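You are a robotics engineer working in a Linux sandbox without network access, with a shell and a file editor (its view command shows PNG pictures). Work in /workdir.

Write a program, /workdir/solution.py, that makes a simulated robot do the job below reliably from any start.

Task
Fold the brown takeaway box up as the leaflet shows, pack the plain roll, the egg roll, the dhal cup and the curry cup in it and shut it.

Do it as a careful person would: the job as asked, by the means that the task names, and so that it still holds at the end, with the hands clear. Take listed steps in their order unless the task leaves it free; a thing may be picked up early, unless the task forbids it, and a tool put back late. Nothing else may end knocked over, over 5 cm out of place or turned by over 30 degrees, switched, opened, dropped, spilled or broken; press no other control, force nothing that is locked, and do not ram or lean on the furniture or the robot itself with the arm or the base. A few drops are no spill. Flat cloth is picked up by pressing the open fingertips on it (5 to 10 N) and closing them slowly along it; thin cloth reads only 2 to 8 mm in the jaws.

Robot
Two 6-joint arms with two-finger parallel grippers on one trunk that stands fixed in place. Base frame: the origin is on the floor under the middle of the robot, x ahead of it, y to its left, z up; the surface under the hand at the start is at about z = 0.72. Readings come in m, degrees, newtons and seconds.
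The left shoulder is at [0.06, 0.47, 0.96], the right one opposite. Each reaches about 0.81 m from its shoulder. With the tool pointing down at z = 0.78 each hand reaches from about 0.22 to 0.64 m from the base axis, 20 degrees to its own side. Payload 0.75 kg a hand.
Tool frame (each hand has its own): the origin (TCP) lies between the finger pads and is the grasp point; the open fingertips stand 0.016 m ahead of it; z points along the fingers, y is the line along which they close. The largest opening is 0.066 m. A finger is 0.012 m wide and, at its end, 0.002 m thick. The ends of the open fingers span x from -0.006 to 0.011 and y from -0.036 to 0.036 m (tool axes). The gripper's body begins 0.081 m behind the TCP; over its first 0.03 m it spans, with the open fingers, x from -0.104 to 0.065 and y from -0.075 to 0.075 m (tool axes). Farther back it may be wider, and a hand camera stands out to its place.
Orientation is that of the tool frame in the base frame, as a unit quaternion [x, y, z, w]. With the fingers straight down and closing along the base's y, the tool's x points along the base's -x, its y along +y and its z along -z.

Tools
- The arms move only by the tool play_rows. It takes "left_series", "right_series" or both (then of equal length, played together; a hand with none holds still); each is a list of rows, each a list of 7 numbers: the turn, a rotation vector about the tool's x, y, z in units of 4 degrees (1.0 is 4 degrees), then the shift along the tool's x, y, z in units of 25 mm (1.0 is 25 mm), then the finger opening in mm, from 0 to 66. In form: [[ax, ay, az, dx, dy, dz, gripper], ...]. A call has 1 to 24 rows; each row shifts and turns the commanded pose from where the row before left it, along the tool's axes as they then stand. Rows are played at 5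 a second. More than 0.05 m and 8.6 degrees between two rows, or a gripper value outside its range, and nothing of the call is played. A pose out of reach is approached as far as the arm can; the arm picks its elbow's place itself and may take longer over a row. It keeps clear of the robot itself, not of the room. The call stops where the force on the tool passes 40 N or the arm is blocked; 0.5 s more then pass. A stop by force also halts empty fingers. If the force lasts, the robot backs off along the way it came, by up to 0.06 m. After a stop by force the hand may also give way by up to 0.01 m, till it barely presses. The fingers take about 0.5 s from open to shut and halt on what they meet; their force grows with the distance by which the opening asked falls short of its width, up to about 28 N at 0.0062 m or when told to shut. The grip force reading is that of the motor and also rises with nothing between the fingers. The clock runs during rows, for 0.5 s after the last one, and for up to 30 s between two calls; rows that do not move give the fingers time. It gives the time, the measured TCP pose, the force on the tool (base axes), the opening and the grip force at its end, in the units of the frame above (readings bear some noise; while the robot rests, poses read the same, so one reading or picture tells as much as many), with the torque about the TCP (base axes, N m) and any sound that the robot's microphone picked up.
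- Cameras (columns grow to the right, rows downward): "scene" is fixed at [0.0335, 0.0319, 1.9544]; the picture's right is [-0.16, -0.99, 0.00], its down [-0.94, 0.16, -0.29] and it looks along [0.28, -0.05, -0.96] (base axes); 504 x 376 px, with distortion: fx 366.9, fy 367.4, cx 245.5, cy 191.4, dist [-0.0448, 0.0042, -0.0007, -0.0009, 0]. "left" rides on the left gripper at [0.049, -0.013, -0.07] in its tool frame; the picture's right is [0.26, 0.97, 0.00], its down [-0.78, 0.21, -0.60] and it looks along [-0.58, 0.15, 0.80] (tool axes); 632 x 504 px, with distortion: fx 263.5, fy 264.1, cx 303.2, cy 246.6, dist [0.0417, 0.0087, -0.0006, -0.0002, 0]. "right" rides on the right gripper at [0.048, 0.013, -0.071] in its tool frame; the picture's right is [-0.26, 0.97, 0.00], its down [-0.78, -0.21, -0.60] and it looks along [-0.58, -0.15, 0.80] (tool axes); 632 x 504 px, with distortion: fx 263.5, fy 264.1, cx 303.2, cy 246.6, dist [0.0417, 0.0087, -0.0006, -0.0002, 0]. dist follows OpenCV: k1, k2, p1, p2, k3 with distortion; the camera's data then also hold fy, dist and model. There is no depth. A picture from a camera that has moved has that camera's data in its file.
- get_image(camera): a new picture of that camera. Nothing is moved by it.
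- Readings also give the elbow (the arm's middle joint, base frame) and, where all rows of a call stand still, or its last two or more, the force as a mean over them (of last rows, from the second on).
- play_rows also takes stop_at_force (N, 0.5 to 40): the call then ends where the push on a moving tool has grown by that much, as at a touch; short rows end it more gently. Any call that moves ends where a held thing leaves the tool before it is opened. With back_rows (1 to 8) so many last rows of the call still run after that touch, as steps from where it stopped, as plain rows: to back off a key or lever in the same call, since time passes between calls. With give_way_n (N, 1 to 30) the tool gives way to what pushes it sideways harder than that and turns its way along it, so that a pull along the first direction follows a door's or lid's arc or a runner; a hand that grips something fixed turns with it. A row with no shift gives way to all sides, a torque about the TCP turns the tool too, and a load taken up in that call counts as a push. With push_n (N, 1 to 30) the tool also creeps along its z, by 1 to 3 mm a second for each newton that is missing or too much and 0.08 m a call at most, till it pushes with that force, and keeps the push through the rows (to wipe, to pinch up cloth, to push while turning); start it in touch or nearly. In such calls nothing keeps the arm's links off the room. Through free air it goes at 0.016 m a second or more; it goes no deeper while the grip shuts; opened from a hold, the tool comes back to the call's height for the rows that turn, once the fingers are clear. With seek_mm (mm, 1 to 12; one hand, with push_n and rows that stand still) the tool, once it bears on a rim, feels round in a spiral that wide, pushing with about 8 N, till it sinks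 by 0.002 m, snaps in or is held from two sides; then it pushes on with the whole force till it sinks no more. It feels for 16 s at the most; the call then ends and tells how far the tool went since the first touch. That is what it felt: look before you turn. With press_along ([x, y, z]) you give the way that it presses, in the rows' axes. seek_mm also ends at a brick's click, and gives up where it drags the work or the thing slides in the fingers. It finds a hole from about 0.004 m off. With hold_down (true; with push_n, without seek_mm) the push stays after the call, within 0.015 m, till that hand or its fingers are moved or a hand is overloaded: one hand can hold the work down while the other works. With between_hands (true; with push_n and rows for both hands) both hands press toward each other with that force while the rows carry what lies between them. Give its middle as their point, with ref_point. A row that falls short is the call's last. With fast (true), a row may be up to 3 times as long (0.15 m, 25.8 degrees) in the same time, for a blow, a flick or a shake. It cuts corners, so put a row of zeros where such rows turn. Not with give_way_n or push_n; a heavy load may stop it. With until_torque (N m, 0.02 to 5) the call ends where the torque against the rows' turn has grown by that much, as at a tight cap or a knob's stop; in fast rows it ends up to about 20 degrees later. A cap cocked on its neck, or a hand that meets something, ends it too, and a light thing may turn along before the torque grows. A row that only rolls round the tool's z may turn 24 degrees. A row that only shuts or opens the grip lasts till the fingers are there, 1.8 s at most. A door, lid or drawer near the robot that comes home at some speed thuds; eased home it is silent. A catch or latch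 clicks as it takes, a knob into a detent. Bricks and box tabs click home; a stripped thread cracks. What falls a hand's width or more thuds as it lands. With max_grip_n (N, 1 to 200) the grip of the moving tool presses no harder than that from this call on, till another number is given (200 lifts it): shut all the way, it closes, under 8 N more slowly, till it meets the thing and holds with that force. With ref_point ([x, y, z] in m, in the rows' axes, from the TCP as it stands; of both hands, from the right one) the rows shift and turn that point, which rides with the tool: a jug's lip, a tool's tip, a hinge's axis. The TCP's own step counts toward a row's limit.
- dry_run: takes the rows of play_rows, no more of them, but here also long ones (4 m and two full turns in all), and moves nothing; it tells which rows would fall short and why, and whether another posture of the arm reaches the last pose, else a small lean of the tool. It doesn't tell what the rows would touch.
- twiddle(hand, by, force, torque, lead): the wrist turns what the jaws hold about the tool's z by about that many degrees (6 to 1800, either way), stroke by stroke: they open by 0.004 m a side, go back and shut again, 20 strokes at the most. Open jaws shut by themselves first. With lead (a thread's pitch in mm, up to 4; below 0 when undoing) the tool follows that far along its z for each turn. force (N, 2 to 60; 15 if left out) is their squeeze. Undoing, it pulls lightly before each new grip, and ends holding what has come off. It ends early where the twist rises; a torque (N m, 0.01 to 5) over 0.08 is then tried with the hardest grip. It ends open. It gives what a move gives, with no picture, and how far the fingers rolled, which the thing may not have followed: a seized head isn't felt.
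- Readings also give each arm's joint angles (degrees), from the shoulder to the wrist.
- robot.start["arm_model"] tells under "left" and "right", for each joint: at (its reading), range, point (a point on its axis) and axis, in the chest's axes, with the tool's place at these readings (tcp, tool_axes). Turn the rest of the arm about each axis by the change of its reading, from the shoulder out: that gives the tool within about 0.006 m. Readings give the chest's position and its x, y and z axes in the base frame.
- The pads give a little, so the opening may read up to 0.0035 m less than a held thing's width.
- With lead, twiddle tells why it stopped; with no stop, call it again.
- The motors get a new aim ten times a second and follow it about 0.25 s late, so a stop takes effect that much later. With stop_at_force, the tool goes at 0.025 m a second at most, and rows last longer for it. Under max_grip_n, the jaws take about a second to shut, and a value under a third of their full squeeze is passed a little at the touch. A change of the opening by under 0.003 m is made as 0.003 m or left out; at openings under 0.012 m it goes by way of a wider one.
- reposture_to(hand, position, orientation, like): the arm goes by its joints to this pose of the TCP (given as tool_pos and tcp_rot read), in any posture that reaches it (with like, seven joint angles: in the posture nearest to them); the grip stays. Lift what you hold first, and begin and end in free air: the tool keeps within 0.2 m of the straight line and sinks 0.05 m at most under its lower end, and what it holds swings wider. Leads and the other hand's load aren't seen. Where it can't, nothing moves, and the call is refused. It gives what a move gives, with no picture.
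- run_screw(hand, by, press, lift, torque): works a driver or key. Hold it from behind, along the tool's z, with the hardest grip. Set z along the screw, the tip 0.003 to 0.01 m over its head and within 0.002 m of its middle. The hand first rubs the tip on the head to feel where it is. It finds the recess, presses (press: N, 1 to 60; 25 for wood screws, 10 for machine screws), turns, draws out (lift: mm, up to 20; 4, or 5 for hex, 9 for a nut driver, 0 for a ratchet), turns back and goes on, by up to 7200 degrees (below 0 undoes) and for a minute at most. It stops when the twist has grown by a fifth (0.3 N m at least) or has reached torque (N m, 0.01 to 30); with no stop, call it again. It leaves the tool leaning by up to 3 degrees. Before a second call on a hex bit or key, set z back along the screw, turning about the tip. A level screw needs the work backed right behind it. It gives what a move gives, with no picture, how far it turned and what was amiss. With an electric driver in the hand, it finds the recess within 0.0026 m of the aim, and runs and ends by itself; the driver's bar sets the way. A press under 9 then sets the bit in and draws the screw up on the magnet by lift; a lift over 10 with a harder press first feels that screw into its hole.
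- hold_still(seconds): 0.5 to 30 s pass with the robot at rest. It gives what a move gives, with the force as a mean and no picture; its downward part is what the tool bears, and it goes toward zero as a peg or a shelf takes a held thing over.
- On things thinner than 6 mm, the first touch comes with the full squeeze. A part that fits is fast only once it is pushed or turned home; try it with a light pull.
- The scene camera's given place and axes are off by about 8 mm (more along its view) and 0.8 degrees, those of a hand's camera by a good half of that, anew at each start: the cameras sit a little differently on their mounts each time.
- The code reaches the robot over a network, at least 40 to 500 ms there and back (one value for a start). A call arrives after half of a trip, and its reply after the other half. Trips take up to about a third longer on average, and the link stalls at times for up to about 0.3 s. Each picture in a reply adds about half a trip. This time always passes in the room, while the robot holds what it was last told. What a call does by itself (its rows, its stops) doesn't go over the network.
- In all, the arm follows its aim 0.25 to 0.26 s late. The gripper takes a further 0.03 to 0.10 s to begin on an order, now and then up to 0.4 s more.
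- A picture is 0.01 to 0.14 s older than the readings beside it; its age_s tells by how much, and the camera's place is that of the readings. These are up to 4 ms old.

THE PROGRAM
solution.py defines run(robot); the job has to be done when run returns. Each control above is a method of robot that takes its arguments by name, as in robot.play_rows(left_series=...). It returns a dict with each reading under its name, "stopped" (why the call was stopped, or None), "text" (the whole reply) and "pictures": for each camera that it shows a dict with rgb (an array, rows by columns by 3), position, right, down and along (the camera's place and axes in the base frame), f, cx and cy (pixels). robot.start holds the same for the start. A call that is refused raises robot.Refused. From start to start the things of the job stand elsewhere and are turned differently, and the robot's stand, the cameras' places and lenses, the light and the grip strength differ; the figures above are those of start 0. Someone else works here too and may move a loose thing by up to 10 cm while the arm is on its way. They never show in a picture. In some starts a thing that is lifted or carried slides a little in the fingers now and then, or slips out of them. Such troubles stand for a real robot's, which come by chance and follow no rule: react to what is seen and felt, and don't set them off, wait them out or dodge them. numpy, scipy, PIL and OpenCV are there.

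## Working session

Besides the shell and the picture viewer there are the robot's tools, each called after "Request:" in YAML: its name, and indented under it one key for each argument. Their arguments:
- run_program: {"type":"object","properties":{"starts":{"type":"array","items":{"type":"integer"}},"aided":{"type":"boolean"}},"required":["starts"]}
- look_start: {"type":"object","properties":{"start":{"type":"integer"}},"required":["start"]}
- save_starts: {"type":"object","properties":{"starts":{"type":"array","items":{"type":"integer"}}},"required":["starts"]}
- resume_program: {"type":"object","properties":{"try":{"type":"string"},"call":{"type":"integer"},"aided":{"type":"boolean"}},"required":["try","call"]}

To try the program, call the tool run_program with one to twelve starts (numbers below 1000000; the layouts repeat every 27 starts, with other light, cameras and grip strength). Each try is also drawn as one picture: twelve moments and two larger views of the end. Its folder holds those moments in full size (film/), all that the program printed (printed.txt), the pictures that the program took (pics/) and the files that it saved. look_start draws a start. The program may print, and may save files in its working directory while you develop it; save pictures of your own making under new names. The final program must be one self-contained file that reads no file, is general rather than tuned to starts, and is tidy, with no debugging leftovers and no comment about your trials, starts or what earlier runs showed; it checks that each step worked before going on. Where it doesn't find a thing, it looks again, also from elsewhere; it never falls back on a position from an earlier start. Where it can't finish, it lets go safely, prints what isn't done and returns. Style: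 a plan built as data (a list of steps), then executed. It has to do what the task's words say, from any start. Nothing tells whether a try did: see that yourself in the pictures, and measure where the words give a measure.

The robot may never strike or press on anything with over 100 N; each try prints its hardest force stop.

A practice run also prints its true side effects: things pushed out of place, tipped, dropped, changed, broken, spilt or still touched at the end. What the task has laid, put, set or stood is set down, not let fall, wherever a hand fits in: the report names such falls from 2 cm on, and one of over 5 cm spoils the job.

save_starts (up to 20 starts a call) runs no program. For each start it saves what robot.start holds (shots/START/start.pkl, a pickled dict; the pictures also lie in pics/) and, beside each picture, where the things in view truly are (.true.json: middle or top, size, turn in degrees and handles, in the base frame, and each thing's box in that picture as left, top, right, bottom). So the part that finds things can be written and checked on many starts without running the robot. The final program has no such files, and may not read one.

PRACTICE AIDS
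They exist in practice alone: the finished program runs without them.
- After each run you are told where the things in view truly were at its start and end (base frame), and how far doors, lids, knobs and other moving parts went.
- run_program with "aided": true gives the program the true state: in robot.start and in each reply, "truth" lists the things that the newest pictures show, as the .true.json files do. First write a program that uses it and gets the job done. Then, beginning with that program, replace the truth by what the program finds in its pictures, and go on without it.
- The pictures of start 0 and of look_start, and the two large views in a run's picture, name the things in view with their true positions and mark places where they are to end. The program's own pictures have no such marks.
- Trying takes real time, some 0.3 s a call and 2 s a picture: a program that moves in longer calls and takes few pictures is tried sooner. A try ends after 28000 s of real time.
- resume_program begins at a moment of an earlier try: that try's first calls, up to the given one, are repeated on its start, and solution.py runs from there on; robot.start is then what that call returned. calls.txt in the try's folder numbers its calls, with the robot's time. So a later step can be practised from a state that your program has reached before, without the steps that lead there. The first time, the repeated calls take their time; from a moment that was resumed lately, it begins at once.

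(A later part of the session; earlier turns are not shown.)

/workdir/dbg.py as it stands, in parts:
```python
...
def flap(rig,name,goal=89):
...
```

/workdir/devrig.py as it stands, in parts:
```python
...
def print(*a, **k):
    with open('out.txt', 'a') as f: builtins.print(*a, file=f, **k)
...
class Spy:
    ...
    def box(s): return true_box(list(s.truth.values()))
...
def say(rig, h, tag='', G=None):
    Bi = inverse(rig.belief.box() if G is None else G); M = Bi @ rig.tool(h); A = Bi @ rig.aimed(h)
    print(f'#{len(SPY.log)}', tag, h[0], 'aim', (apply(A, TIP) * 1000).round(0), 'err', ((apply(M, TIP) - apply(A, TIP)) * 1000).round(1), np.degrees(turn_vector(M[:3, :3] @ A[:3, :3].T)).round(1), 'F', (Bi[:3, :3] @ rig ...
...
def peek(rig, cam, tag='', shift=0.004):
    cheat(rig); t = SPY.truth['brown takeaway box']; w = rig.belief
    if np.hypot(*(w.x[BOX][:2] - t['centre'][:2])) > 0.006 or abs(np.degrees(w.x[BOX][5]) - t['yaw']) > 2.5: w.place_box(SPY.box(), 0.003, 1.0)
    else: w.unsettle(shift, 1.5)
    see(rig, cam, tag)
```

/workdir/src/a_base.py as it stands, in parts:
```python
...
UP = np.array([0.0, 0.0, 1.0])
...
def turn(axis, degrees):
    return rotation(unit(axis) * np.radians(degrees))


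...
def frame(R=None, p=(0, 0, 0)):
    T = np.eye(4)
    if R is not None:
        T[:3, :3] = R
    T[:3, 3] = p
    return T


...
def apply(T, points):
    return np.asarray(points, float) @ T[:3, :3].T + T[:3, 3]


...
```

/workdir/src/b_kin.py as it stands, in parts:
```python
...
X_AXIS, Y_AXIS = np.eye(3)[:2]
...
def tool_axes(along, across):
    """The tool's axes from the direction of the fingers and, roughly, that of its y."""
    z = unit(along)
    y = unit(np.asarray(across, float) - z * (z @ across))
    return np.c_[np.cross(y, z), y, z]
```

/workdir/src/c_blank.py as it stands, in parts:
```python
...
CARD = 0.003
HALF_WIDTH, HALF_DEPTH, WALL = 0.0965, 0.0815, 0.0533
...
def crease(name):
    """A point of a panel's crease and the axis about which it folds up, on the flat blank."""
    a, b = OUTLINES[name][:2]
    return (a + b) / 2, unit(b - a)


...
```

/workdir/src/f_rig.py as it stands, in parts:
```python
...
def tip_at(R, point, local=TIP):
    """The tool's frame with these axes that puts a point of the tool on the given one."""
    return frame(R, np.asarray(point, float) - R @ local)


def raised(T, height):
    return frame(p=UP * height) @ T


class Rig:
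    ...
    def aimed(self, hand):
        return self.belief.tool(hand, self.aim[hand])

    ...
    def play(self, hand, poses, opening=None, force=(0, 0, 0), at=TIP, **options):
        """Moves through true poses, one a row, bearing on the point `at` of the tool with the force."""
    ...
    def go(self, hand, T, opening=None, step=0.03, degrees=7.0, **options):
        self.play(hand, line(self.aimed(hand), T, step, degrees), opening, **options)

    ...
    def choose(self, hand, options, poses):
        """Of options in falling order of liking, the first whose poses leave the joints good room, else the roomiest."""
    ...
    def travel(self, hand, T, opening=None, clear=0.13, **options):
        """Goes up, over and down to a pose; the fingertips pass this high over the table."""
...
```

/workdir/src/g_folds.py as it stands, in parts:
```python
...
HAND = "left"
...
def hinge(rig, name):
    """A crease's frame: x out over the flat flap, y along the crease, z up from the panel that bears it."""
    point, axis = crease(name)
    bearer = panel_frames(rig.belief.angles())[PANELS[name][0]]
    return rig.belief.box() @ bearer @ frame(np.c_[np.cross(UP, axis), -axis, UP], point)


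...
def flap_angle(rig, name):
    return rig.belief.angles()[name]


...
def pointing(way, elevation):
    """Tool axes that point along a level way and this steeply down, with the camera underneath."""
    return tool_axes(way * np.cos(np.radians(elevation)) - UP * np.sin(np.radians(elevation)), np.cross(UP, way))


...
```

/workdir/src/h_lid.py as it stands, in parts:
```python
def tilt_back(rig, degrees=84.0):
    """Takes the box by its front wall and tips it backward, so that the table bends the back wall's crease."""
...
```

```bash
cd /workdir; cat devrig.py dbg.py mk.py res.py t17.py t15.py last.sh pics.py ov.py; cat /tmp/ls.py; ls runs | tail -5
```

```text
import pickle, builtins, copy, traceback
def print(*a, **k):
    with open('out.txt', 'a') as f: builtins.print(*a, file=f, **k)
np.set_printoptions(precision=4, suppress=True, linewidth=200)
def true_box(truth):
    b = [t for t in truth if t['name'] == 'brown takeaway box'][0]
    return on_table(*b['centre'][:2], b['yaw'], 0.7215)
def short(n): return ''.join(w[0] for w in n.split()).upper() if n != 'lid' else 'lid'
class Spy:
    """Logs every call; keeps the newest truth of each thing."""
    def __init__(s, robot):
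        s.r = robot; s.start = robot.start; s.log = []; s.truth = {}; s.fresh = set(); s.rig = None; s.tag = ''; s.shown = {}; s.take(robot.start)
    def take(s, r):
        s.fresh = set()
        for t in r.get('truth') or []: s.truth[t['name']] = t; s.fresh.add(t['name'])
    def __getattr__(s, name):
        def call(**kw):
            if s.log and s.rig is not None and s.log[-1]['kind'] != 'old': s.log[-1]['state'] = s.state()
            r = getattr(s.r, name)(**kw); s.take(r)
            e = dict(kind=name, kw=kw, r={k: v for k, v in r.items() if k != 'pictures'}, tag=s.tag)
            if name == 'get_image':
                c = kw['camera']; e.update(kind='pic', cam=c, pic=r['pictures'][c], q=None if c == 'scene' else s.rig.joints(c), before=copy.deepcopy(s.rig.belief))
            else:
                extra = [l for l in r['text'].split('\n') if not l.startswith(('left_', 'right_', 'chest', 't:', 'stop', 'left joints', 'right joints'))]
                if extra or r['stopped']: print(f'   >> #{len(s.log) + 1}', r['stopped'], extra)
            s.log.append(e); return r
        return call
    def state(s):
        d = {k: v for k, v in vars(s.rig).items() if k not in ('robot', 'belief')}
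        d['reading'] = {k: v for k, v in d['reading'].items() if k not in ('pictures', 'truth', 'arm_model')}
        return pickle.dumps((d, vars(s.rig.belief), s.truth))
    def save(s):
        if s.log and s.log[-1]['kind'] != 'old': s.log[-1]['state'] = s.state()
        for e in s.log:
            if 'before' in e and not isinstance(e['before'], dict): e['before'] = vars(e['before'])
        pickle.dump(s.log, open('log.pkl', 'wb'))
    def ang(s, n): return s.truth.get('brown takeaway box ' + n, {}).get('now', np.nan)
    def box(s): return true_box(list(s.truth.values()))
    def tstate(s):
        out = ' '.join(f"{short(k[19:])}={t['now']:.0f}{'' if k in s.fresh else '?'}" for k, t in sorted(s.truth.items()) if 'now' in t and k.startswith('brown') and abs(t['now']) >= 0.5 and abs(t['now'] - s.shown.get(k, 0)) > 1.5)
        s.shown.update({k: t['now'] for k, t in s.truth.items() if 'now' in t and abs(t['now'] - s.shown.get(k, 0)) > 1.5})
        t = s.truth.get('brown takeaway box')
        return out + (f" box={t['centre'][0]*1000:.0f},{t['centre'][1]*1000:.0f},{t['yaw']:.0f}" + (f",t{t['tilt']}" if t['tilt'] else '') if t else '')
def begin(robot, cls=None):
    global SPY
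    SPY = spy = Spy(robot)
    if 'RESUME' in globals():
        d, b, truth = pickle.loads(RESUME); spy.truth = {**truth, **spy.truth}
        rig = (cls or Rig).__new__(cls or Rig); vars(rig).update(d); rig.robot = spy; vars(rig).setdefault('sag', {h: np.radians([0, 0.4, -0.3, 0, 0, 0]) for h in HANDS}); rig.belief = Belief(); vars(rig.belief).update(b)
        spy.log = [dict(kind='old')] * RESUME_AT
    else:
        rig = (cls or Rig)(spy); rig.find_mounts()
    spy.rig = rig
    return rig
def say(rig, h, tag='', G=None):
    Bi = inverse(rig.belief.box() if G is None else G); M = Bi @ rig.tool(h); A = Bi @ rig.aimed(h)
    print(f'#{len(SPY.log)}', tag, h[0], 'aim', (apply(A, TIP) * 1000).round(0), 'err', ((apply(M, TIP) - apply(A, TIP)) * 1000).round(1), np.degrees(turn_vector(M[:3, :3] @ A[:3, :3].T)).round(1), 'F', (Bi[:3, :3] @ rig.reading[h + '_force']).round(0), 'w', round(1000 * rig.width(h), 1), rig.reading[h + '_gripper_force'], SPY.tstate())
def see(rig, cam, tag=''):
    SPY.tag = tag; m = rig.look(cam); w = rig.belief
    print(f'#{len(SPY.log)} look', cam, tag, 'm %.2f' % m, w.x[BOX][:2].round(4), np.degrees(w.x[BOX][5]).round(1), ' '.join(f'{short(k)}={v:.0f}({SPY.ang(k):.0f})' for k, v in w.angles().items() if abs(v - SPY.ang(k)) > 2), '| TRUE', SPY.tstate())
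def run(robot):
    rig = begin(robot)
    try: test(rig)
    except Exception: print(traceback.format_exc())
    SPY.save()
def cheat(rig, doubt=1.5):
    """Sets the fold angles from the truth."""
    for n in CREASES:
        if 'brown takeaway box ' + n in SPY.fresh: rig.belief.expect(n, SPY.ang(n), doubt)
def peek(rig, cam, tag='', shift=0.004):
    cheat(rig); t = SPY.truth['brown takeaway box']; w = rig.belief
    if np.hypot(*(w.x[BOX][:2] - t['centre'][:2])) > 0.006 or abs(np.degrees(w.x[BOX][5]) - t['yaw']) > 2.5: w.place_box(SPY.box(), 0.003, 1.0)
    else: w.unsettle(shift, 1.5)
    see(rig, cam, tag)
def DBG(hand,name,t):
    rig=hand.rig; h='left'; w=rig.belief; G=hand.G; s=hand.side
    M=inverse(G)@rig.tool(h); g=rig.width(h)
    a=SPY.ang(name) if name not in('wall top','front wall') else (SPY.ang('front wall'),SPY.ang('wall top'),SPY.ang('inner wall'))
    print(f'#{len(SPY.log)}',t,'ang',a,'w',round(g*1000,1),rig.reading['left_gripper_force'],'A',(1000*apply(M,finger(-s,g))).round(1),'B',(1000*apply(M,finger(s,g))).round(1),'Fxz',(G[:3,:3].T@rig.reading['left_force']).round(0)[::2])
def LOOK(rig): peek(rig,'left')
def flap(rig,name,goal=89):
    h='left'; hand=Straddle(rig,name); print(name,'side',hand.side,'pitch',hand.pitch)
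    rig.travel(h,hand.pose(0,-0.008,0.06,OPEN),OPEN,0.09); LOOK(rig)
    target=None
    for k in range(7):
        a=flap_angle(rig,name); hand.locate()
        if a>goal-3: break
        if a<2: stroke(hand,13)
        elif a<36: stroke(hand,55 if a<15 else 45)
        elif a<52: draw(hand,min(118,goal/KEPT+LOST+2),4)
        else:
            target=goal/KEPT+LOST-3 if target is None else target+(goal-a)/KEPT
            draw(hand,target,6)
        LOOK(rig)
def ear(rig,name):
    for k in range(5):
        a=rig.belief.angles()[name]
        if a>66: break
        draw_ear(rig,name,min(132,a+88),6 if a>35 else 2)
def CH(hand,t):
    rig=hand.rig; M=inverse(hand.G)@rig.tool('left'); g=rig.width('left'); b=SPY.truth['brown takeaway box']
    print(f'#{len(SPY.log)}',t,'FTI',[round(SPY.ang(n)) for n in('front wall','wall top','inner wall')],'w',round(g*1000,1),rig.reading['left_gripper_force'],'A',(1000*apply(M,finger(1,g))).round(0)[::2],'B',(1000*apply(M,finger(-1,g))).round(0)[::2],'F',(hand.G[:3,:3].T@rig.reading['left_force']).round(0)[::2],SPY.tstate())
def CR(hand,t):
    rig=hand.rig; M=inverse(hand.G)@rig.tool('right'); A=inverse(hand.G)@rig.aimed('right')
    print(f'#{len(SPY.log)}',t,'FTI',[round(SPY.ang(n)) for n in('front wall','wall top','inner wall')],'R',(1000*apply(M,TIP)).round(0),'aim',(1000*apply(A,TIP)).round(0),'F',(hand.G[:3,:3].T@rig.reading['right_force']).round(0)[::2],SPY.tstate())
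import glob,sys
def source(extra=()):
    return ''.join(open(f).read() for f in sorted(glob.glob('/workdir/src/[a-y]_*.py'))+list(extra))
if __name__=='__main__':
    open('/workdir/solution.py','w').write(source(sys.argv[1:]))
"""res.py runprefix n -> writes r_state.py holding the logged state"""
import sys,glob,pickle
d=sorted(glob.glob(f'/workdir/runs/{sys.argv[1]}*'))[0]; n=int(sys.argv[2])
log=pickle.load(open(d+'/log.pkl','rb'))
open('/workdir/r_state.py','w').write('RESUME=%r\nRESUME_AT=%d\n'%(log[n-1]['state'],n)); print(d)
def test(rig):
    flap(rig,'lid flap',56)
    tilt_back(rig)
def test(rig):
    roll_over(rig)
#!/bin/bash
d=$(ls -dt /workdir/runs/* | head -1); echo $d; tr -s ' ' < $d/out.txt | sed 's/\[ /[/g' | tail -n ${1:-200}; tail -5 $d/printed.txt
"""pics.py run_dir cols scale n1 n2 ... : montage of logged pictures (rotated upright), optional crop via CROP env"""
import sys,os,glob,pickle,cv2,numpy as np
d=sys.argv[1]
if d=='last': d=max(glob.glob('/workdir/runs/*'),key=os.path.getmtime)
elif not os.path.exists(d): d=sorted(glob.glob(f'/workdir/runs/{d}*'))[0]
log=pickle.load(open(d+'/log.pkl','rb')); cols=int(sys.argv[2]); sc=float(sys.argv[3])
ns=[int(a) for a in sys.argv[4:]] or [k+1 for k,e in enumerate(log) if e['kind']=='pic']
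ims=[]
for n in ns:
    e=log[n-1]; im=e['pic']['rgb'][:,:,::-1]
    if 'CROP' in os.environ: x0,y0,x1,y1=map(int,os.environ['CROP'].split(',')); im=im[y0:y1,x0:x1]
    if e['cam']!='scene': im=cv2.rotate(im,cv2.ROTATE_180)
    im=cv2.resize(np.ascontiguousarray(im),None,fx=sc,fy=sc,interpolation=cv2.INTER_CUBIC if sc>1 else cv2.INTER_AREA)
    cv2.putText(im,f"{n} {e['cam'][0]} {e['tag']}",(3,14),0,0.5,(0,255,255),1); ims.append(im)
h=max(i.shape[0] for i in ims); w=max(i.shape[1] for i in ims); M=np.zeros((-(-len(ims)//cols)*h,cols*w,3),np.uint8)
for k,i in enumerate(ims): M[k//cols*h:k//cols*h+i.shape[0],k%cols*w:k%cols*w+i.shape[1]]=i
cv2.imwrite('/workdir/v/a.png',M)
"""ov.py run n [fit] : overlay of the model on a logged picture -> v/a.png"""
import sys,glob,os
from dev import *
def logof(r): return pickle.load(open((max(glob.glob('/workdir/runs/*'),key=os.path.getmtime) if r=='last' else sorted(glob.glob(f'/workdir/runs/{r}*'))[0])+'/log.pkl','rb'))
def belief_of(e):
    w=Belief(); vars(w).update(pickle.loads(pickle.dumps(e['before']))); return w
def overlay(w,cam,p,q,sc=2,width=None):
    im=cv2.resize(p.rgb[:,:,::-1].astype(np.uint8),None,fx=sc,fy=sc,interpolation=cv2.INTER_CUBIC)
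    V=inverse(w.eye(cam,p,q))@w.box(); fr=panel_frames(w.angles())
    for n,o in OUTLINES.items():
        for a,b in zip(o,np.roll(o,-1,0)):
            P=apply(V@fr[n],np.linspace(a,b,12)+UP*CARD/2); P=P[P[:,2]>0.02]
            if len(P)>1: cv2.polylines(im,[np.round((p.project(P)+.5)*sc*8).astype(np.int32)],False,(0,255,0),1,cv2.LINE_AA,3)
    if width is not None:
        for u in p.project(apply(inverse(w.mounts[cam]),finger_edges(width)[0])): cv2.circle(im,tuple(np.round((u+.5)*sc).astype(int)),2,(0,0,255),-1)
    return im
if __name__=='__main__':
    log=logof(sys.argv[1]); e=log[int(sys.argv[2])-1]; w=belief_of(e); p=Picture(e['pic']); cam=e['cam']
    if len(sys.argv)>3: w.unsettle(0.003,1); print(w.see_box(cam,p,e['q']),w.x[BOX])
    sc=float(os.environ.get('SC',2)); g=e['r'].get(cam+'_width')
    im=overlay(w,cam,p,e['q'],sc,g)
    if g: print([ (1000*apply(inverse(w.box())@w.tool(cam,e['q']),finger(s,g))).round(1) for s in (-1,1)])
    if 'CROP' in os.environ: x0,y0,x1,y1=(int(int(v)*sc) for v in os.environ['CROP'].split(',')); im=im[y0:y1,x0:x1]
    cv2.imwrite('v/a.png',im if cam=='scene' else cv2.rotate(im,cv2.ROTATE_180))
import sys; sys.path.insert(0,'/workdir')
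from dev import *
for i in range(27):
    t=truth(i); b=t['brown takeaway box']
    f=lambda n:'(%.2f %.2f%s)'%(*t[n]['centre'][:2],' %4d'%t[n]['yaw'] if 'roll' in n else '') if n in t else '?'
    print(i,'%.2f %.2f %3d'%(*b['centre'][:2],b['yaw']),*[f(n) for n in('plain roll','egg roll','dhal cup','curry cup')])
053_start17
054_start17
055_start17
056_start17
057_start17
```

```bash
cd /workdir; python3 /tmp/ls.py; cat dev.py; ./last.sh 40; python3 - <<'E'
import pickle
log=pickle.load(open('/workdir/runs/057_start17/log.pkl','rb'))
import json
for t in log[-1]['r']['truth']: print({k:v for k,v in t.items() if k not in('box',)})
E
```

```text
0 0.37 0.31   9 (0.62 0.07    6) (0.47 -0.03  -77) (0.46 0.05) (0.32 0.03)
1 0.39 0.24  34 (0.45 -0.04  -96) (0.57 -0.15  -89) (0.32 -0.04) (0.28 -0.13)
2 0.42 0.29 -15 (0.53 0.01  -86) (0.53 -0.09  -77) (0.39 -0.04) (0.30 -0.01)
3 0.39 0.30 -34 (0.52 0.05  -90) (0.51 -0.03  -85) (0.40 0.06) (0.32 0.05)
4 0.43 0.21  36 (0.58 -0.02  -11) (0.47 -0.14  -94) (0.40 -0.04) (0.34 -0.12)
5 0.53 0.33  -7 (0.38 0.04  172) (0.60 0.06 -106) (0.47 0.05) (0.51 -0.03)
6 0.48 0.20  -4 (0.58 -0.04  -97) (0.53 -0.15  -81) (0.33 -0.11) (0.47 -0.06)
7 0.41 0.20  17 (0.56 -0.07  -88) (0.51 -0.14  101) (0.39 -0.07) (0.30 -0.10)
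8 0.44 0.22  13 (0.48 -0.01  -80) (0.51 -0.09  -79) (0.30 -0.09) (0.29 -0.01)
9 0.44 0.22   4 (0.57 -0.08  -52) (0.44 -0.05 -177) (0.30 0.04) (0.29 -0.09)
10 0.48 0.18  -1 (0.59 -0.11 -108) (0.43 -0.12 -167) (0.34 -0.02) (0.35 -0.12)
11 0.50 0.26  13 (0.56 -0.01  -93) (0.42 0.02  -95) (0.30 -0.09) (0.39 -0.08)
12 0.38 0.17 -10 (0.42 -0.06   85) (0.57 -0.11   73) (0.34 -0.15) (0.45 -0.13)
13 0.49 0.26  -5 (0.57 0.01  -95) (0.62 -0.10  -90) (0.41 0.04) (0.46 -0.06)
14 0.38 0.25 -22 (0.51 0.01  -91) (0.43 -0.07   97) (0.32 -0.06) (0.63 -0.08)
15 0.38 0.24  11 (0.54 0.01 -106) (0.45 -0.10  -84) (0.33 -0.03) (0.43 -0.03)
16 0.47 0.19  18 (0.53 -0.05 -111) (0.58 -0.14  -90) (0.36 -0.05) (0.35 -0.15)
17 0.42 0.21  -3 (0.49 -0.04  -88) (0.55 -0.15  -91) (0.33 -0.10) (0.42 -0.11)
18 0.47 0.27  16 (0.50 0.01  -98) (0.55 -0.07  -79) (0.32 -0.09) (0.35 0.04)
19 0.44 0.34  10 (0.42 0.05  -93) (0.60 0.06  -90) (0.30 -0.01) (0.29 0.09)
20 0.40 0.23  22 (0.48 0.01  -90) (0.53 -0.08  -97) (0.42 -0.10) (0.32 -0.02)
21 0.40 0.28  -1 (0.56 0.04   78) (0.57 -0.03  -89) (0.28 0.04) (0.39 -0.03)
22 0.41 0.18   3 (0.54 -0.07  -95) (0.55 -0.13  -87) (0.38 -0.05) (0.44 -0.14)
23 0.49 0.26  -9 (0.58 0.01   86) (0.59 -0.08  -81) (0.34 -0.07) (0.46 -0.06)
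24 0.44 0.31 -18 (0.58 0.12  -89) (0.54 0.03 -108) (0.33 0.01) (0.40 0.03)
25 0.46 0.15  15 (0.56 -0.05  -90) (0.48 -0.16  -92) (0.36 -0.06) (0.35 -0.15)
26 0.44 0.21  -5 (0.56 -0.06  -84) (0.57 -0.14  -74) (0.29 -0.09) (0.39 -0.09)
import json, cv2, numpy as np, pickle
from scipy.spatial.transform import Rotation as Rot
np.set_printoptions(precision=4, suppress=True, linewidth=170)
def loadpic(path):
    d=json.load(open(path.replace('.png','.json')))
    d={k:(np.array(v,float) if isinstance(v,list) else v) for k,v in d.items()}
    d['rgb']=cv2.imread(path)[:,:,::-1].copy()
    return d
def camT(p):
    T=np.eye(4); R=np.c_[p['right'],p['down'],p['along']]
    u,_,vt=np.linalg.svd(R); T[:3,:3]=u@vt; T[:3,3]=p['position']; return T
def Kof(p): return np.array([[p['f'],0,p['cx']],[0,p['fy'],p['cy']],[0,0,1.]])
def proj(p,P,T=None):
    T=camT(p) if T is None else T
    Q=(np.asarray(P,float)-T[:3,3])@T[:3,:3]
    x,y=Q[...,0]/Q[...,2],Q[...,1]/Q[...,2]; k1,k2,p1,p2,k3=p['dist']; r2=x*x+y*y
    s=1+k1*r2+k2*r2*r2
    return np.stack([p['f']*(x*s+2*p1*x*y+p2*(r2+2*x*x))+p['cx'],p['fy']*(y*s+p1*(r2+2*y*y)+2*p2*x*y)+p['cy']],-1)
def truth(i):
    th={}
    for c in ['scene','left','right']:
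        for t in json.load(open(f'/workdir/shots/{i}/pics/000_{c}.true.json'))['things']: th[t['name']]=t
    return th
def boxT(i):
    b=truth(i)['brown takeaway box']; T=np.eye(4); T[:3,:3]=Rot.from_euler('z',b['yaw'],degrees=True).as_matrix(); T[:3,3]=[*b['centre'][:2],0.72]; return T
import mk; exec(mk.source())
def pic_of(path): return Picture(loadpic(path))
def start(i): return pickle.load(open(f'/workdir/shots/{i}/start.pkl','rb'))
/workdir/runs/057_start17
lid flap side 1 pitch 0
#309 look left m 1.00 [0.4493 0.1578] 3.2 RFE=85(93) LFE=89(94) | TRUE FW=90 IW=100 LBE=83? LFE=94? LLW=96 LS=89? LF=27 RBE=83 RFE=93? RLW=95 RS=90? WT=80 box=450,160,3
#311 press ang 26.6 w 54.1 0.0 A [-4.5 -0.2 2.1] B [49.5 -0.4 0.3] Fxz [-0. 19.]
#312 closed ang 26.8 w 41.2 12.7 A [-4.2 -0.8 2.2] B [37. -1. 0.3] Fxz [3. 27.]
#313 45 ang 94.8 w 26.9 0.2 A [-3.1 -3.1 4.3] B [16.8 -2.3 22.4] Fxz [9. 21.]
#314 back ang 49.3 w 65.3 0.1 A [-15.6 -1.5 3.4] B [47.4 -0.5 20.6] Fxz [-0. 10.]
#316 look left m 0.91 [0.4523 0.147 ] 3.2 RFE=85(93) LFE=89(94) | TRUE LF=49 box=452,149,3
#318 press ang 49.3 w 42.1 0.3 A [-4.2 -2.4 3.7] B [37.9 -2.7 3.9] Fxz [0. 19.]
#319 101.3225806451613 ang 96.0 w 6.0 2.9 A [-1.7 -2.7 4.3] B [4.1 -2.6 5.6] Fxz [3. 14.]
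#320 held ang 96.1 w 5.7 2.6 A [-1.1 -2.5 4.1] B [4.5 -2.5 5.4] Fxz [3. 15.]
#321 back ang 55.1 w 36.3 0.7 A [-5.4 0.1 3.5] B [30.9 -0.2 3.6] Fxz [-1. -2.]
#323 look left m 0.86 [0.4521 0.1466] 3.7 RFE=85(93) LFE=89(94) | TRUE LF=55 box=452,148,4
#325 look left m 0.94 [0.4533 0.1466] 3.7 RFE=85(93) LFE=89(94) | TRUE box=452,148,4
#327 grasped l aim [0. -78. 14.] err [1.1 3.1 -0.4] [0.6 0.1 -0.1] F [-7. 9. 4.] w 8.3 32.7 box=451,151,3
#328 20.0 l aim [-0. -63. 68.] err [3.7 -0. 2.6] [0.5 -0.4 -0. ] F [6. -6. -0.] w 8.5 33.0 BW=14 lid=5 box=454,153,4,t19
#329 44.0 l aim [0. -23. 121.] err [3.9 -1.8 6.5] [-0.1 -0.6 -0.3] F [6. -4. -1.] w 9.0 32.8 BW=33 lid=10 RBE=85 box=455,171,3,t43
#330 64.0 l aim [-0. 25. 149.] err [3.8 -1.1 6.7] [-0.1 -0.7 0.2] F [1. -1. 4.] w 8.7 33.0 BW=56 LBE=87 lid=7 RBE=87 box=454,196,4,t63
#331 84.0 l aim [0. 80. 159.] err [3.9 0.1 6.2] [-0.4 -0.5 0.1] F [-4. 1. 4.] w 8.5 33.0 BW=80 LBE=89 lid=5 RBE=89 box=452,223,4,t85
#332 held l aim [0. 80. 159.] err [5. 0.7 5.8] [-0.5 -0.5 0.3] F [-2. 0. 3.] w 8.5 33.1 box=453,223,4,t85
#334 back l aim [0. -78. 14.] err [1.6 -0.9 1.5] [0.3 -0.4 -0.1] F [-7. 8. 2.] w 30.4 0.1 BW=33 LBE=84 lid=-1 RBE=85 box=452,146,3
#336 look left m 0.62 [0.4535 0.1466] 3.3 RFE=85(93) LFE=89(94) | TRUE box=452,146,3
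{'name': 'brown takeaway box', 'centre': [0.452, 0.146, 0.721], 'size': [0.193, 0.163, 0.003], 'yaw': 3.0, 'tilt': 0, 'foot_top_z': [0.72, 0.723]}
{'name': 'plain roll', 'centre': [0.489, -0.044, 0.733], 'size': [0.042, 0.115, 0.027], 'yaw': -88.0, 'tilt': 0, 'foot_top_z': [0.72, 0.747]}
{'name': 'brown takeaway box inside', 'top': [0.452, 0.148, 0.723], 'size': [0.166, 0.126], 'yaw': 3.0}
{'name': 'egg roll', 'centre': [0.553, -0.154, 0.733], 'size': [0.042, 0.115, 0.027], 'yaw': -91.0, 'tilt': 0, 'foot_top_z': [0.72, 0.747]}
{'name': 'dhal cup', 'centre': [0.33, -0.102, 0.734], 'size': [0.051, 0.051, 0.028], 'yaw': 67.0, 'tilt': 0, 'foot_top_z': [0.72, 0.748]}
{'name': 'curry cup', 'centre': [0.422, -0.109, 0.734], 'size': [0.051, 0.051, 0.028], 'yaw': -92.0, 'tilt': 0, 'foot_top_z': [0.72, 0.748]}
{'name': 'brown takeaway box wall top', 'centre': [0.457, 0.068, 0.775], 'moves': 'turns', 'axis': [-1.0, -0.06, 0.0], 'pivot': [0.457, 0.064, 0.775], 'now': 78.7, 'shut_open': [90.0, 0.0]}
{'name': 'brown takeaway box inner wall', 'centre': [0.457, 0.072, 0.75], 'handles': [[0.457, 0.072, 0.732]], 'moves': 'turns', 'axis': [-1.0, -0.06, 0.0], 'pivot': [0.457, 0.071, 0.776], 'now': 100.4, 'shut_open': [90.0, 0.0]}
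{'name': 'brown takeaway box front wall', 'centre': [0.457, 0.064, 0.748], 'moves': 'turns', 'axis': [-1.0, -0.06, 0.0], 'pivot': [0.457, 0.065, 0.722], 'now': 89.6, 'shut_open': [90.0, 0.0]}
{'name': 'brown takeaway box right side', 'centre': [0.549, 0.152, 0.748], 'moves': 'turns', 'axis': [0.06, -1.0, 0.0], 'pivot': [0.549, 0.152, 0.721], 'now': 89.4, 'shut_open': [90.0, 0.0]}
{'name': 'brown takeaway box left side', 'centre': [0.356, 0.14, 0.748], 'moves': 'turns', 'axis': [-0.06, 1.0, 0.0], 'pivot': [0.356, 0.14, 0.721], 'now': 88.8, 'shut_open': [90.0, 0.0]}
{'name': 'brown takeaway box right back ear', 'centre': [0.515, 0.231, 0.748], 'handles': [[0.492, 0.232, 0.744]], 'moves': 'turns', 'axis': [0.01, 0.0, 1.0], 'pivot': [0.544, 0.23, 0.749], 'now': 84.7, 'shut_open': [90.0, 0.0]}
{'name': 'brown takeaway box left back ear', 'centre': [0.38, 0.223, 0.749], 'handles': [[0.402, 0.227, 0.739]], 'moves': 'turns', 'axis': [0.02, 0.0, -1.0], 'pivot': [0.351, 0.218, 0.749], 'now': 83.9, 'shut_open': [90.0, 0.0]}
{'name': 'brown takeaway box back wall', 'centre': [0.446, 0.25, 0.736], 'moves': 'turns', 'axis': [1.0, 0.06, 0.0], 'pivot': [0.448, 0.228, 0.721], 'now': 33.0, 'shut_open': [90.0, 0.0]}
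{'name': 'brown takeaway box lid', 'centre': [0.441, 0.337, 0.792], 'moves': 'turns', 'axis': [1.0, 0.06, 0.0], 'pivot': [0.445, 0.272, 0.75], 'now': -0.6, 'shut_open': [90.0, 0.0]}
{'name': 'brown takeaway box right lid wing', 'centre': [0.532, 0.334, 0.811], 'handles': [[0.53, 0.335, 0.831]], 'moves': 'turns', 'axis': [0.05, -0.84, -0.54], 'pivot': [0.533, 0.342, 0.792], 'now': 94.9, 'shut_open': [90.0, 0.0]}
```

View /workdir/runs/057_start17/film.png

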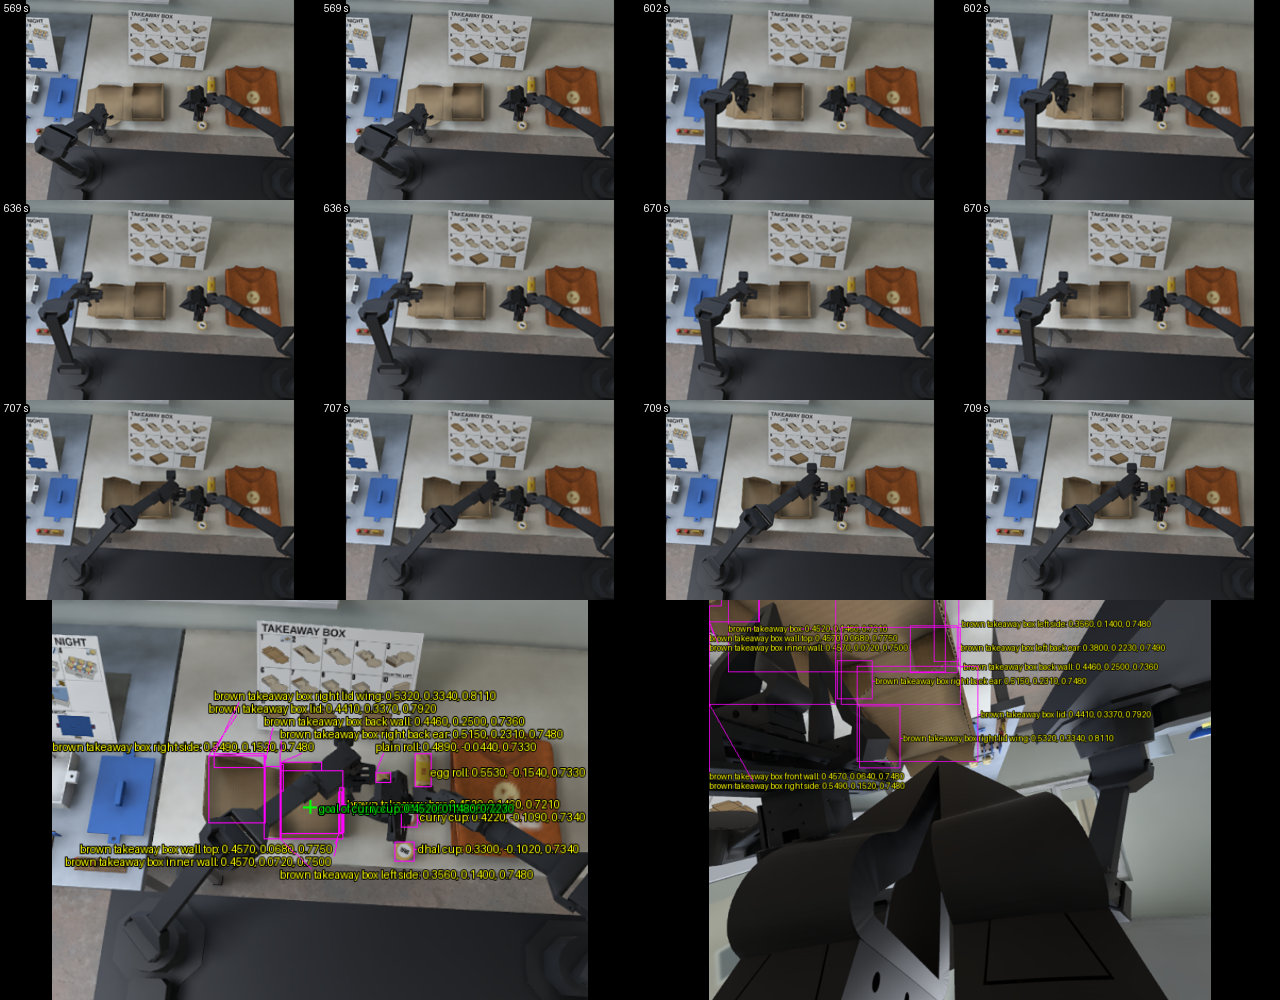

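```bash
cd /workdir; cat >> src/h_lid.py <<'E'


def lid_spot(wall, lid, along):
    """A point (out, up) of the lid's outer face, that far from its crease."""
    b, a = np.radians([wall, wall + lid])
    return WALL * np.array([np.cos(b), np.sin(b)]) + along * np.array([np.cos(a), np.sin(a)]) + CARD / 2 * np.array([np.sin(a), -np.cos(a)])


def shut_lid(rig):
    """The right hand braces the front wall while the left pushes the lid up, over and down."""
    def brace(axes, off=0.0):
        return tip_at(axes, apply(rig.belief.box(), (0, -HALF_DEPTH - 0.005 - off, 0.038)))

    def pusher(option, wall, lid, along, off=0.0):
        slant, roll = option
        a = np.radians(wall + lid)
        u, z = lid_spot(wall, lid, along) + (off + 0.002) * np.array([np.sin(a), -np.cos(a)])
        lean = np.interp(wall + lid, [33, 90, 150, 180], [-88, -50, -5, 0])
        axes = turn(UP, slant) @ turn(-Y_AXIS, -lean) @ tool_axes(-UP, turn(UP, roll) @ X_AXIS)
        return hinge(rig, "back wall") @ tip_at(axes, (u, 0, z))

    start = flap_angle(rig, "back wall")
    path = ([(wall, 0, 0.115) for wall in np.linspace(start, 90, 12)]
            + [(90, lid, np.interp(lid, [0, 25, 60], [0.115, 0.08, 0.06])) for lid in np.linspace(3, 60, 13)]
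            + [(wall, lid, 0.06) for wall, lid in zip(np.linspace(89, 83, 5), np.linspace(65, 85, 5))]
            + [(wall, lid, 0.06) for wall, lid in zip(np.linspace(83, 91, 5), np.linspace(88, 91, 5))])
    ways = [turn(UP, slant) @ rig.belief.box()[:3, 1] for slant in (0, -15, 15, -30, 30)]
    axes = rig.choose("right", [pointing(way, elevation) for elevation in (45, 40, 50, 35) for way in ways],
                      lambda axes: [raised(brace(axes, 0.03), 0.08), brace(axes)])
    option = rig.choose(HAND, [(slant, roll) for slant in (0, 15, -15, 30) for roll in (0, 180, 90, -90)],
                        lambda option: [raised(pusher(option, *path[0], 0.02) , 0.05)] + [pusher(option, *p) for p in path])
    print(option, axes[:, 2], pusher(option, *path[0])[:3, :3])
    rig.travel("right", brace(axes, 0.03), 0, 0.1)
    peek(rig, "right")
    rig.go("right", brace(axes), step=0.01); say(rig, "right", 'brace')
    rig.travel(HAND, pusher(option, *path[0], 0.01) @ frame(p=-UP * 0.1), 0, 0.22)
    rig.go(HAND, pusher(option, *path[0], 0.01)); say(rig, HAND, 'ready')
    for part in np.array_split(np.array(path), 9):
        a = np.radians(part[:, 0] + part[:, 1])
        force = np.c_[-np.sin(a), np.cos(a)] * (0.28 / part[:, 2:]) @ hinge(rig, "back wall")[:3, [0, 2]].T
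        rig.play(HAND, [pusher(option, *p) for p in part], 0, force); say(rig, HAND, part[-1])
    rig.play(HAND, [pusher(option, *path[-1])] * 3, 0, -12 * UP); say(rig, HAND, 'press')
    rig.go(HAND, raised(rig.aimed(HAND), 0.02), step=0.01); say(rig, HAND, 'up')
    rig.go(HAND, raised(rig.aimed(HAND), 0.06)); say(rig, HAND, 'up')
    peek(rig, "right")
E
cat > t18.py <<'E'
def test(rig):
    flap(rig,'lid flap',96)
    tilt_back(rig)
    shut_lid(rig)
E
python3 res.py 057 323; python3 mk.py devrig.py r_state.py dbg.py t18.py
python3 - <<'E'
import sys; sys.path.insert(0,'/workdir')
from dev import *
print(turn(-Y_AXIS,88)@(-UP))
E
```

```text
/workdir/runs/057_start17
[ 0.9994  0.     -0.0349]
```

```bash
cd /workdir; sed -i 's/turn(-Y_AXIS, -lean) @ tool_axes(-UP, turn(UP, roll)/turn(-Y_AXIS, lean) @ tool_axes(-UP, turn(UP, roll)/' src/h_lid.py; python3 mk.py devrig.py r_state.py dbg.py t18.py
```

```text
(no output)
```

Request:
resume_program:
  try: "runs/057_start17"
  call: 323
  aided: true

```text
start 17: the program ran to its end; ended at 731 s after 23 calls; force stops 0; side effects: none; picture: runs/058_start17/film.png
truly, at the start (base frame, m): brown takeaway box middle [0.417, 0.207, 0.721], turned -3.0 degrees; plain roll middle [0.489, -0.044, 0.733], turned -88.0 degrees; brown takeaway box inside top [0.417, 0.209, 0.723], turned -3.0 degrees; egg roll middle [0.553, -0.154, 0.733], turned -91.0 degrees; dhal cup middle [0.33, -0.102, 0.734], turned 67.0 degrees; curry cup middle [0.422, -0.109, 0.734], turned -92.0 degrees; brown takeaway box front wall middle [0.413, 0.099, 0.721], turned to -0.0 degrees (shut 90.0, open 0.0); brown takeaway box wall top middle [0.411, 0.069, 0.721], turned to -0.0 degrees (shut 90.0, open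 0.0); brown takeaway box left side middle [0.294, 0.213, 0.721], turned to -0.0 degrees (shut 90.0, open 0.0); brown takeaway box left front ear middle [0.29, 0.105, 0.721], turned to -0.0 degrees (shut 90.0, open 0.0); brown takeaway box inner wall middle [0.41, 0.04, 0.721], turned to -0.0 degrees (shut 90.0, open 0.0); brown takeaway box back wall middle [0.422, 0.316, 0.721], turned to -0.0 degrees (shut 90.0, open 0.0); brown takeaway box right side middle [0.54, 0.202, 0.721], turned to 0.0 degrees (shut 90.0, open 0.0); brown takeaway box right front ear middle [0.536, 0.095, 0.721], turned to -0.0 degrees (shut 90.0, open 0.0); brown takeaway box left back ear middle [0.299, 0.32, 0.721], turned to 0.0 degrees (shut 90.0, open 0.0); brown takeaway box right back ear middle [0.545, 0.31, 0.721], turned to 0.0 degrees (shut 90.0, open 0.0)
truly, at the end (base frame, m): brown takeaway box middle [0.45, 0.145, 0.721], turned 3.0 degrees; plain roll middle [0.489, -0.044, 0.733], turned -88.0 degrees; brown takeaway box inside top [0.45, 0.146, 0.723], turned 3.0 degrees; egg roll middle [0.553, -0.154, 0.733], turned -91.0 degrees; dhal cup middle [0.33, -0.102, 0.734], turned 67.0 degrees; curry cup middle [0.422, -0.109, 0.734], turned -92.0 degrees; brown takeaway box wall top middle [0.454, 0.066, 0.775], turned to 78.3 degrees (shut 90.0, open 0.0); brown takeaway box inner wall middle [0.454, 0.07, 0.75], turned to 100.8 degrees (shut 90.0, open 0.0); brown takeaway box front wall middle [0.454, 0.063, 0.748], turned to 89.6 degrees (shut 90.0, open 0.0); brown takeaway box right side middle [0.547, 0.149, 0.748], turned to 89.4 degrees (shut 90.0, open 0.0); brown takeaway box left side middle [0.353, 0.14, 0.748], turned to 88.9 degrees (shut 90.0, open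 0.0); brown takeaway box right back ear middle [0.514, 0.229, 0.748], turned to 85.0 degrees (shut 90.0, open 0.0); brown takeaway box left back ear middle [0.378, 0.222, 0.749], turned to 84.1 degrees (shut 90.0, open 0.0); brown takeaway box back wall middle [0.445, 0.248, 0.737], turned to 34.4 degrees (shut 90.0, open 0.0); brown takeaway box lid middle [0.441, 0.333, 0.794], turned to -0.4 degrees (shut 90.0, open 0.0); brown takeaway box right lid wing middle [0.531, 0.329, 0.813], turned to 94.9 degrees (shut 90.0, open 0.0)
truly, parts that move: brown takeaway box front wall turns from 90 (shut) to 0 (open) degrees: -0 at the start, -0 to 90.4 on the way, 89.6 at the end; brown takeaway box wall top turns from 90 (shut) to 0 (open) degrees: -0 at the start, -0 to 80.4 on the way, 78.3 at the end; brown takeaway box left side turns from 90 (shut) to 0 (open) degrees: -0 at the start, -0 to 88.9 on the way, 88.9 at the end; brown takeaway box left front ear turns from 90 (shut) to 0 (open) degrees: -0 at the start, -0 to -0 on the way, -0 at the end; brown takeaway box inner wall turns from 90 (shut) to 0 (open) degrees: -0 at the start, -0 to 100.9 on the way, 100.8 at the end; brown takeaway box back wall turns from 90 (shut) to 0 (open) degrees: -0 at the start, -0.1 to 82.6 on the way, 34.4 at the end; brown takeaway box right side turns from 90 (shut) to 0 (open) degrees: 0 at the start, 0 to 90.2 on the way, 89.4 at the end; brown takeaway box right front ear turns from 90 (shut) to 0 (open) degrees: -0 at the start, -0 to -0 on the way, -0 at the end
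```

```bash
cd /workdir; ./last.sh
```

```text
/workdir/runs/058_start17
lid flap side 1 pitch 0
#325 look left m 1.00 [0.451 0.146] 3.5 RFE=85(93) LFE=89(94) | TRUE FW=90 IW=100 LBE=83? LFE=94? LLW=96 LS=89 LF=55 RBE=83? RFE=93? RLW=95 RS=90? WT=80 box=452,148,4
#327 press ang 55.1 w 66.0 0.0 A [-35.5 -0.2 2.8] B [30.5 -0.3 2.9] Fxz [1. 20.]
#328 160.83870967741936 ang 163.4 w 9.7 5.9 A [-31.3 -1.9 4.4] B [-24. -1.7 10.8] Fxz [4. 25.]
#329 held ang 162.6 w 9.4 27.7 A [-30.1 -2.1 4.8] B [-23.1 -1.9 11.1] Fxz [6. 25.]
#330 back ang 96.3 w 42.1 0.0 A [-33.1 0.3 3.2] B [9. 0.3 3.2] Fxz [-1. -1.]
#332 look left m 0.91 [0.4502 0.1458] 3.8 RFE=85(93) LFE=89(94) | TRUE LF=96 box=452,148,4
#334 look left m 0.89 [0.4523 0.1457] 3.9 RFE=85(93) LFE=89(94) | TRUE box=452,148,4
#336 grasped l aim [0. -78. 14.] err [2.7 0.8 2.8] [-0.1 -0.3 0. ] F [1. 1. 7.] w 8.3 33.1 box=452,148,4
#337 20.0 l aim [0. -63. 68.] err [1.2 2. 1.4] [0.2 -0.5 0. ] F [7. -6. -3.] w 9.2 33.3 BW=12 lid=6 box=451,155,3,t17
#338 44.0 l aim [-0. -23. 121.] err [2.2 1. 3.2] [0.3 -0.5 0.3] F [6. -3. -1.] w 9.2 33.0 BW=35 RBE=85 box=452,172,4,t41
#339 64.0 l aim [0. 25. 149.] err [2.7 -0.2 3.2] [0.2 -0.3 0.5] F [2. -2. 5.] w 9.2 33.1 BW=58 LBE=87 RBE=87 box=451,194,4,t62
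#340 84.0 l aim [-0. 80. 159.] err [2.3 0.5 3.1] [-0. 0. 0.6] F [-4. 1. 5.] w 9.0 32.7 BW=82 LBE=89 lid=1 RBE=89 box=449,222,4,t83
#341 held l aim [-0. 80. 159.] err [3.6 1.7 2.9] [-0.2 -0.2 0.7] F [-3. 0. 3.] w 8.7 32.9 box=450,222,4,t84
#343 back l aim [0. -78. 14.] err [-0.5 0.6 -0.1] [0.1 -0.2 -0.3] F [-6. 8. 2.] w 29.7 0.1 BW=34 LBE=84 RBE=85 box=450,145,3
#345 look left m 0.68 [0.4514 0.1464] 3.2 RFE=85(93) LFE=89(94) | TRUE box=450,145,3
(0, 0) [0.1453 0.6929 -0.7063] [[-0.9985 -0.0063 0.0548]
 [-0.055 0.0533 -0.9971]
 [0.0033 -0.9986 -0.0535]]
 >> #346 None ['right hand out of reach, approached as far as the arm can: row 6 (row 6: the arm would meet the other arm; short by 0.02 m and 1.0 degrees)']
Traceback (most recent call last):
 File "solution.py", line 1134, in run
 try: test(rig)
 ~~~~^^^^^
 File "solution.py", line 1182, in test
 shut_lid(rig)
 ~~~~~~~~^^^^^
 File "solution.py", line 1057, in shut_lid
 rig.travel("right", brace(axes, 0.03), 0, 0.1)
 ~~~~~~~~~~^^^^^^^^^^^^^^^^^^^^^^^^^^^^^^^^^^^^
 File "solution.py", line 653, in travel
 self.follow(hand, path, openings, **options)
 ~~~~~~~~~~~^^^^^^^^^^^^^^^^^^^^^^^^^^^^^^^^^
 File "solution.py", line 591, in follow
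 raise Stopped(f"the {hand} hand was stopped: {why}")
<run_path>.Stopped: the right hand was stopped: out of reach, approached as far as the arm can: row 6 (row 6: the arm would meet the other arm; short by 0.02 m and 1.0 degrees)
```

```bash
cd /workdir; python3 - <<'E'
s=open('src/h_lid.py').read()
a='''    rig.travel("right", brace(axes, 0.03), 0, 0.1)
    peek(rig, "right")
    rig.go("right", brace(axes), step=0.01); say(rig, "right", 'brace')
'''
b='''    rig.travel(HAND, pusher(option, *path[0], 0.01) @ frame(p=-UP * 0.1), 0, 0.22)
'''
s=s.replace(a+b,b+a)
open('src/h_lid.py','w').write(s)
E
cat > t18.py <<'E'
def test(rig):
    shut_lid(rig)
E
python3 res.py 058 345; python3 mk.py devrig.py r_state.py dbg.py t18.py
```

```text
/workdir/runs/058_start17
```

Request:
resume_program:
  try: "runs/058_start17"
  call: 345
  aided: true

```text
start 17: the program ran to its end; ended at 758 s after 19 calls; force stops 0; side effects: order box front is still touched; order box roll is still touched; order box back is still touched; order box lid is still touched; order box flap is still touched; picture: runs/059_start17/film.png
truly, at the start (base frame, m): brown takeaway box middle [0.417, 0.207, 0.721], turned -3.0 degrees; plain roll middle [0.489, -0.044, 0.733], turned -88.0 degrees; brown takeaway box inside top [0.417, 0.209, 0.723], turned -3.0 degrees; egg roll middle [0.553, -0.154, 0.733], turned -91.0 degrees; dhal cup middle [0.33, -0.102, 0.734], turned 67.0 degrees; curry cup middle [0.422, -0.109, 0.734], turned -92.0 degrees; brown takeaway box front wall middle [0.413, 0.099, 0.721], turned to -0.0 degrees (shut 90.0, open 0.0); brown takeaway box wall top middle [0.411, 0.069, 0.721], turned to -0.0 degrees (shut 90.0, open 0.0);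 brown takeaway box left side middle [0.294, 0.213, 0.721], turned to -0.0 degrees (shut 90.0, open 0.0); brown takeaway box left front ear middle [0.29, 0.105, 0.721], turned to -0.0 degrees (shut 90.0, open 0.0); brown takeaway box inner wall middle [0.41, 0.04, 0.721], turned to -0.0 degrees (shut 90.0, open 0.0); brown takeaway box back wall middle [0.422, 0.316, 0.721], turned to -0.0 degrees (shut 90.0, open 0.0); brown takeaway box right side middle [0.54, 0.202, 0.721], turned to 0.0 degrees (shut 90.0, open 0.0); brown takeaway box right front ear middle [0.536, 0.095, 0.721], turned to -0.0 degrees (shut 90.0, open 0.0); brown takeaway box left back ear middle [0.299, 0.32, 0.721], turned to 0.0 degrees (shut 90.0, open 0.0); brown takeaway box right back ear middle [0.545, 0.31, 0.721], turned to 0.0 degrees (shut 90.0, open 0.0)
truly, at the end (base frame, m): brown takeaway box middle [0.463, 0.147, 0.767], turned 8.0 degrees; plain roll middle [0.489, -0.044, 0.733], turned -88.0 degrees; brown takeaway box inside top [0.463, 0.147, 0.769], turned 8.0 degrees; egg roll middle [0.553, -0.154, 0.733], turned -91.0 degrees; dhal cup middle [0.33, -0.102, 0.734], turned 67.0 degrees; curry cup middle [0.422, -0.109, 0.734], turned -92.0 degrees; brown takeaway box wall top middle [0.476, 0.053, 0.768], turned to 78.5 degrees (shut 90.0, open 0.0); brown takeaway box back wall middle [0.456, 0.199, 0.834], turned to 90.9 degrees (shut 90.0, open 0.0); brown takeaway box inner wall middle [0.474, 0.07, 0.749], turned to 100.6 degrees (shut 90.0, open 0.0); brown takeaway box front wall middle [0.474, 0.065, 0.743], turned to 90.5 degrees (shut 90.0, open 0.0); brown takeaway box lid middle [0.467, 0.12, 0.897], turned to 22.9 degrees (shut 90.0, open 0.0); brown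 takeaway box right back ear middle [0.525, 0.2, 0.829], turned to 102.9 degrees (shut 90.0, open 0.0); brown takeaway box left back ear middle [0.389, 0.181, 0.829], turned to 102.9 degrees (shut 90.0, open 0.0); brown takeaway box left lid wing middle [0.38, 0.094, 0.881], turned to 96.0 degrees (shut 90.0, open 0.0); brown takeaway box left side middle [0.369, 0.119, 0.789], turned to 88.7 degrees (shut 90.0, open 0.0); brown takeaway box right side middle [0.561, 0.145, 0.789], turned to 89.1 degrees (shut 90.0, open 0.0)
truly, parts that move: brown takeaway box front wall turns from 90 (shut) to 0 (open) degrees: -0 at the start, -0 to 90.5 on the way, 90.5 at the end; brown takeaway box wall top turns from 90 (shut) to 0 (open) degrees: -0 at the start, -0 to 80.4 on the way, 78.5 at the end; brown takeaway box left side turns from 90 (shut) to 0 (open) degrees: -0 at the start, -0 to 88.8 on the way, 88.7 at the end; brown takeaway box left front ear turns from 90 (shut) to 0 (open) degrees: -0 at the start, -0 to -0 on the way, -0 at the end; brown takeaway box inner wall turns from 90 (shut) to 0 (open) degrees: -0 at the start, -0 to 100.7 on the way, 100.6 at the end; brown takeaway box back wall turns from 90 (shut) to 0 (open) degrees: -0 at the start, -0.1 to 91.4 on the way, 90.9 at the end; brown takeaway box right side turns from 90 (shut) to 0 (open) degrees: 0 at the start, 0 to 90.2 on the way, 89.1 at the end; brown takeaway box right front ear turns from 90 (shut) to 0 (open) degrees: -0 at the start, -0 to -0 on the way, -0 at the end
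```

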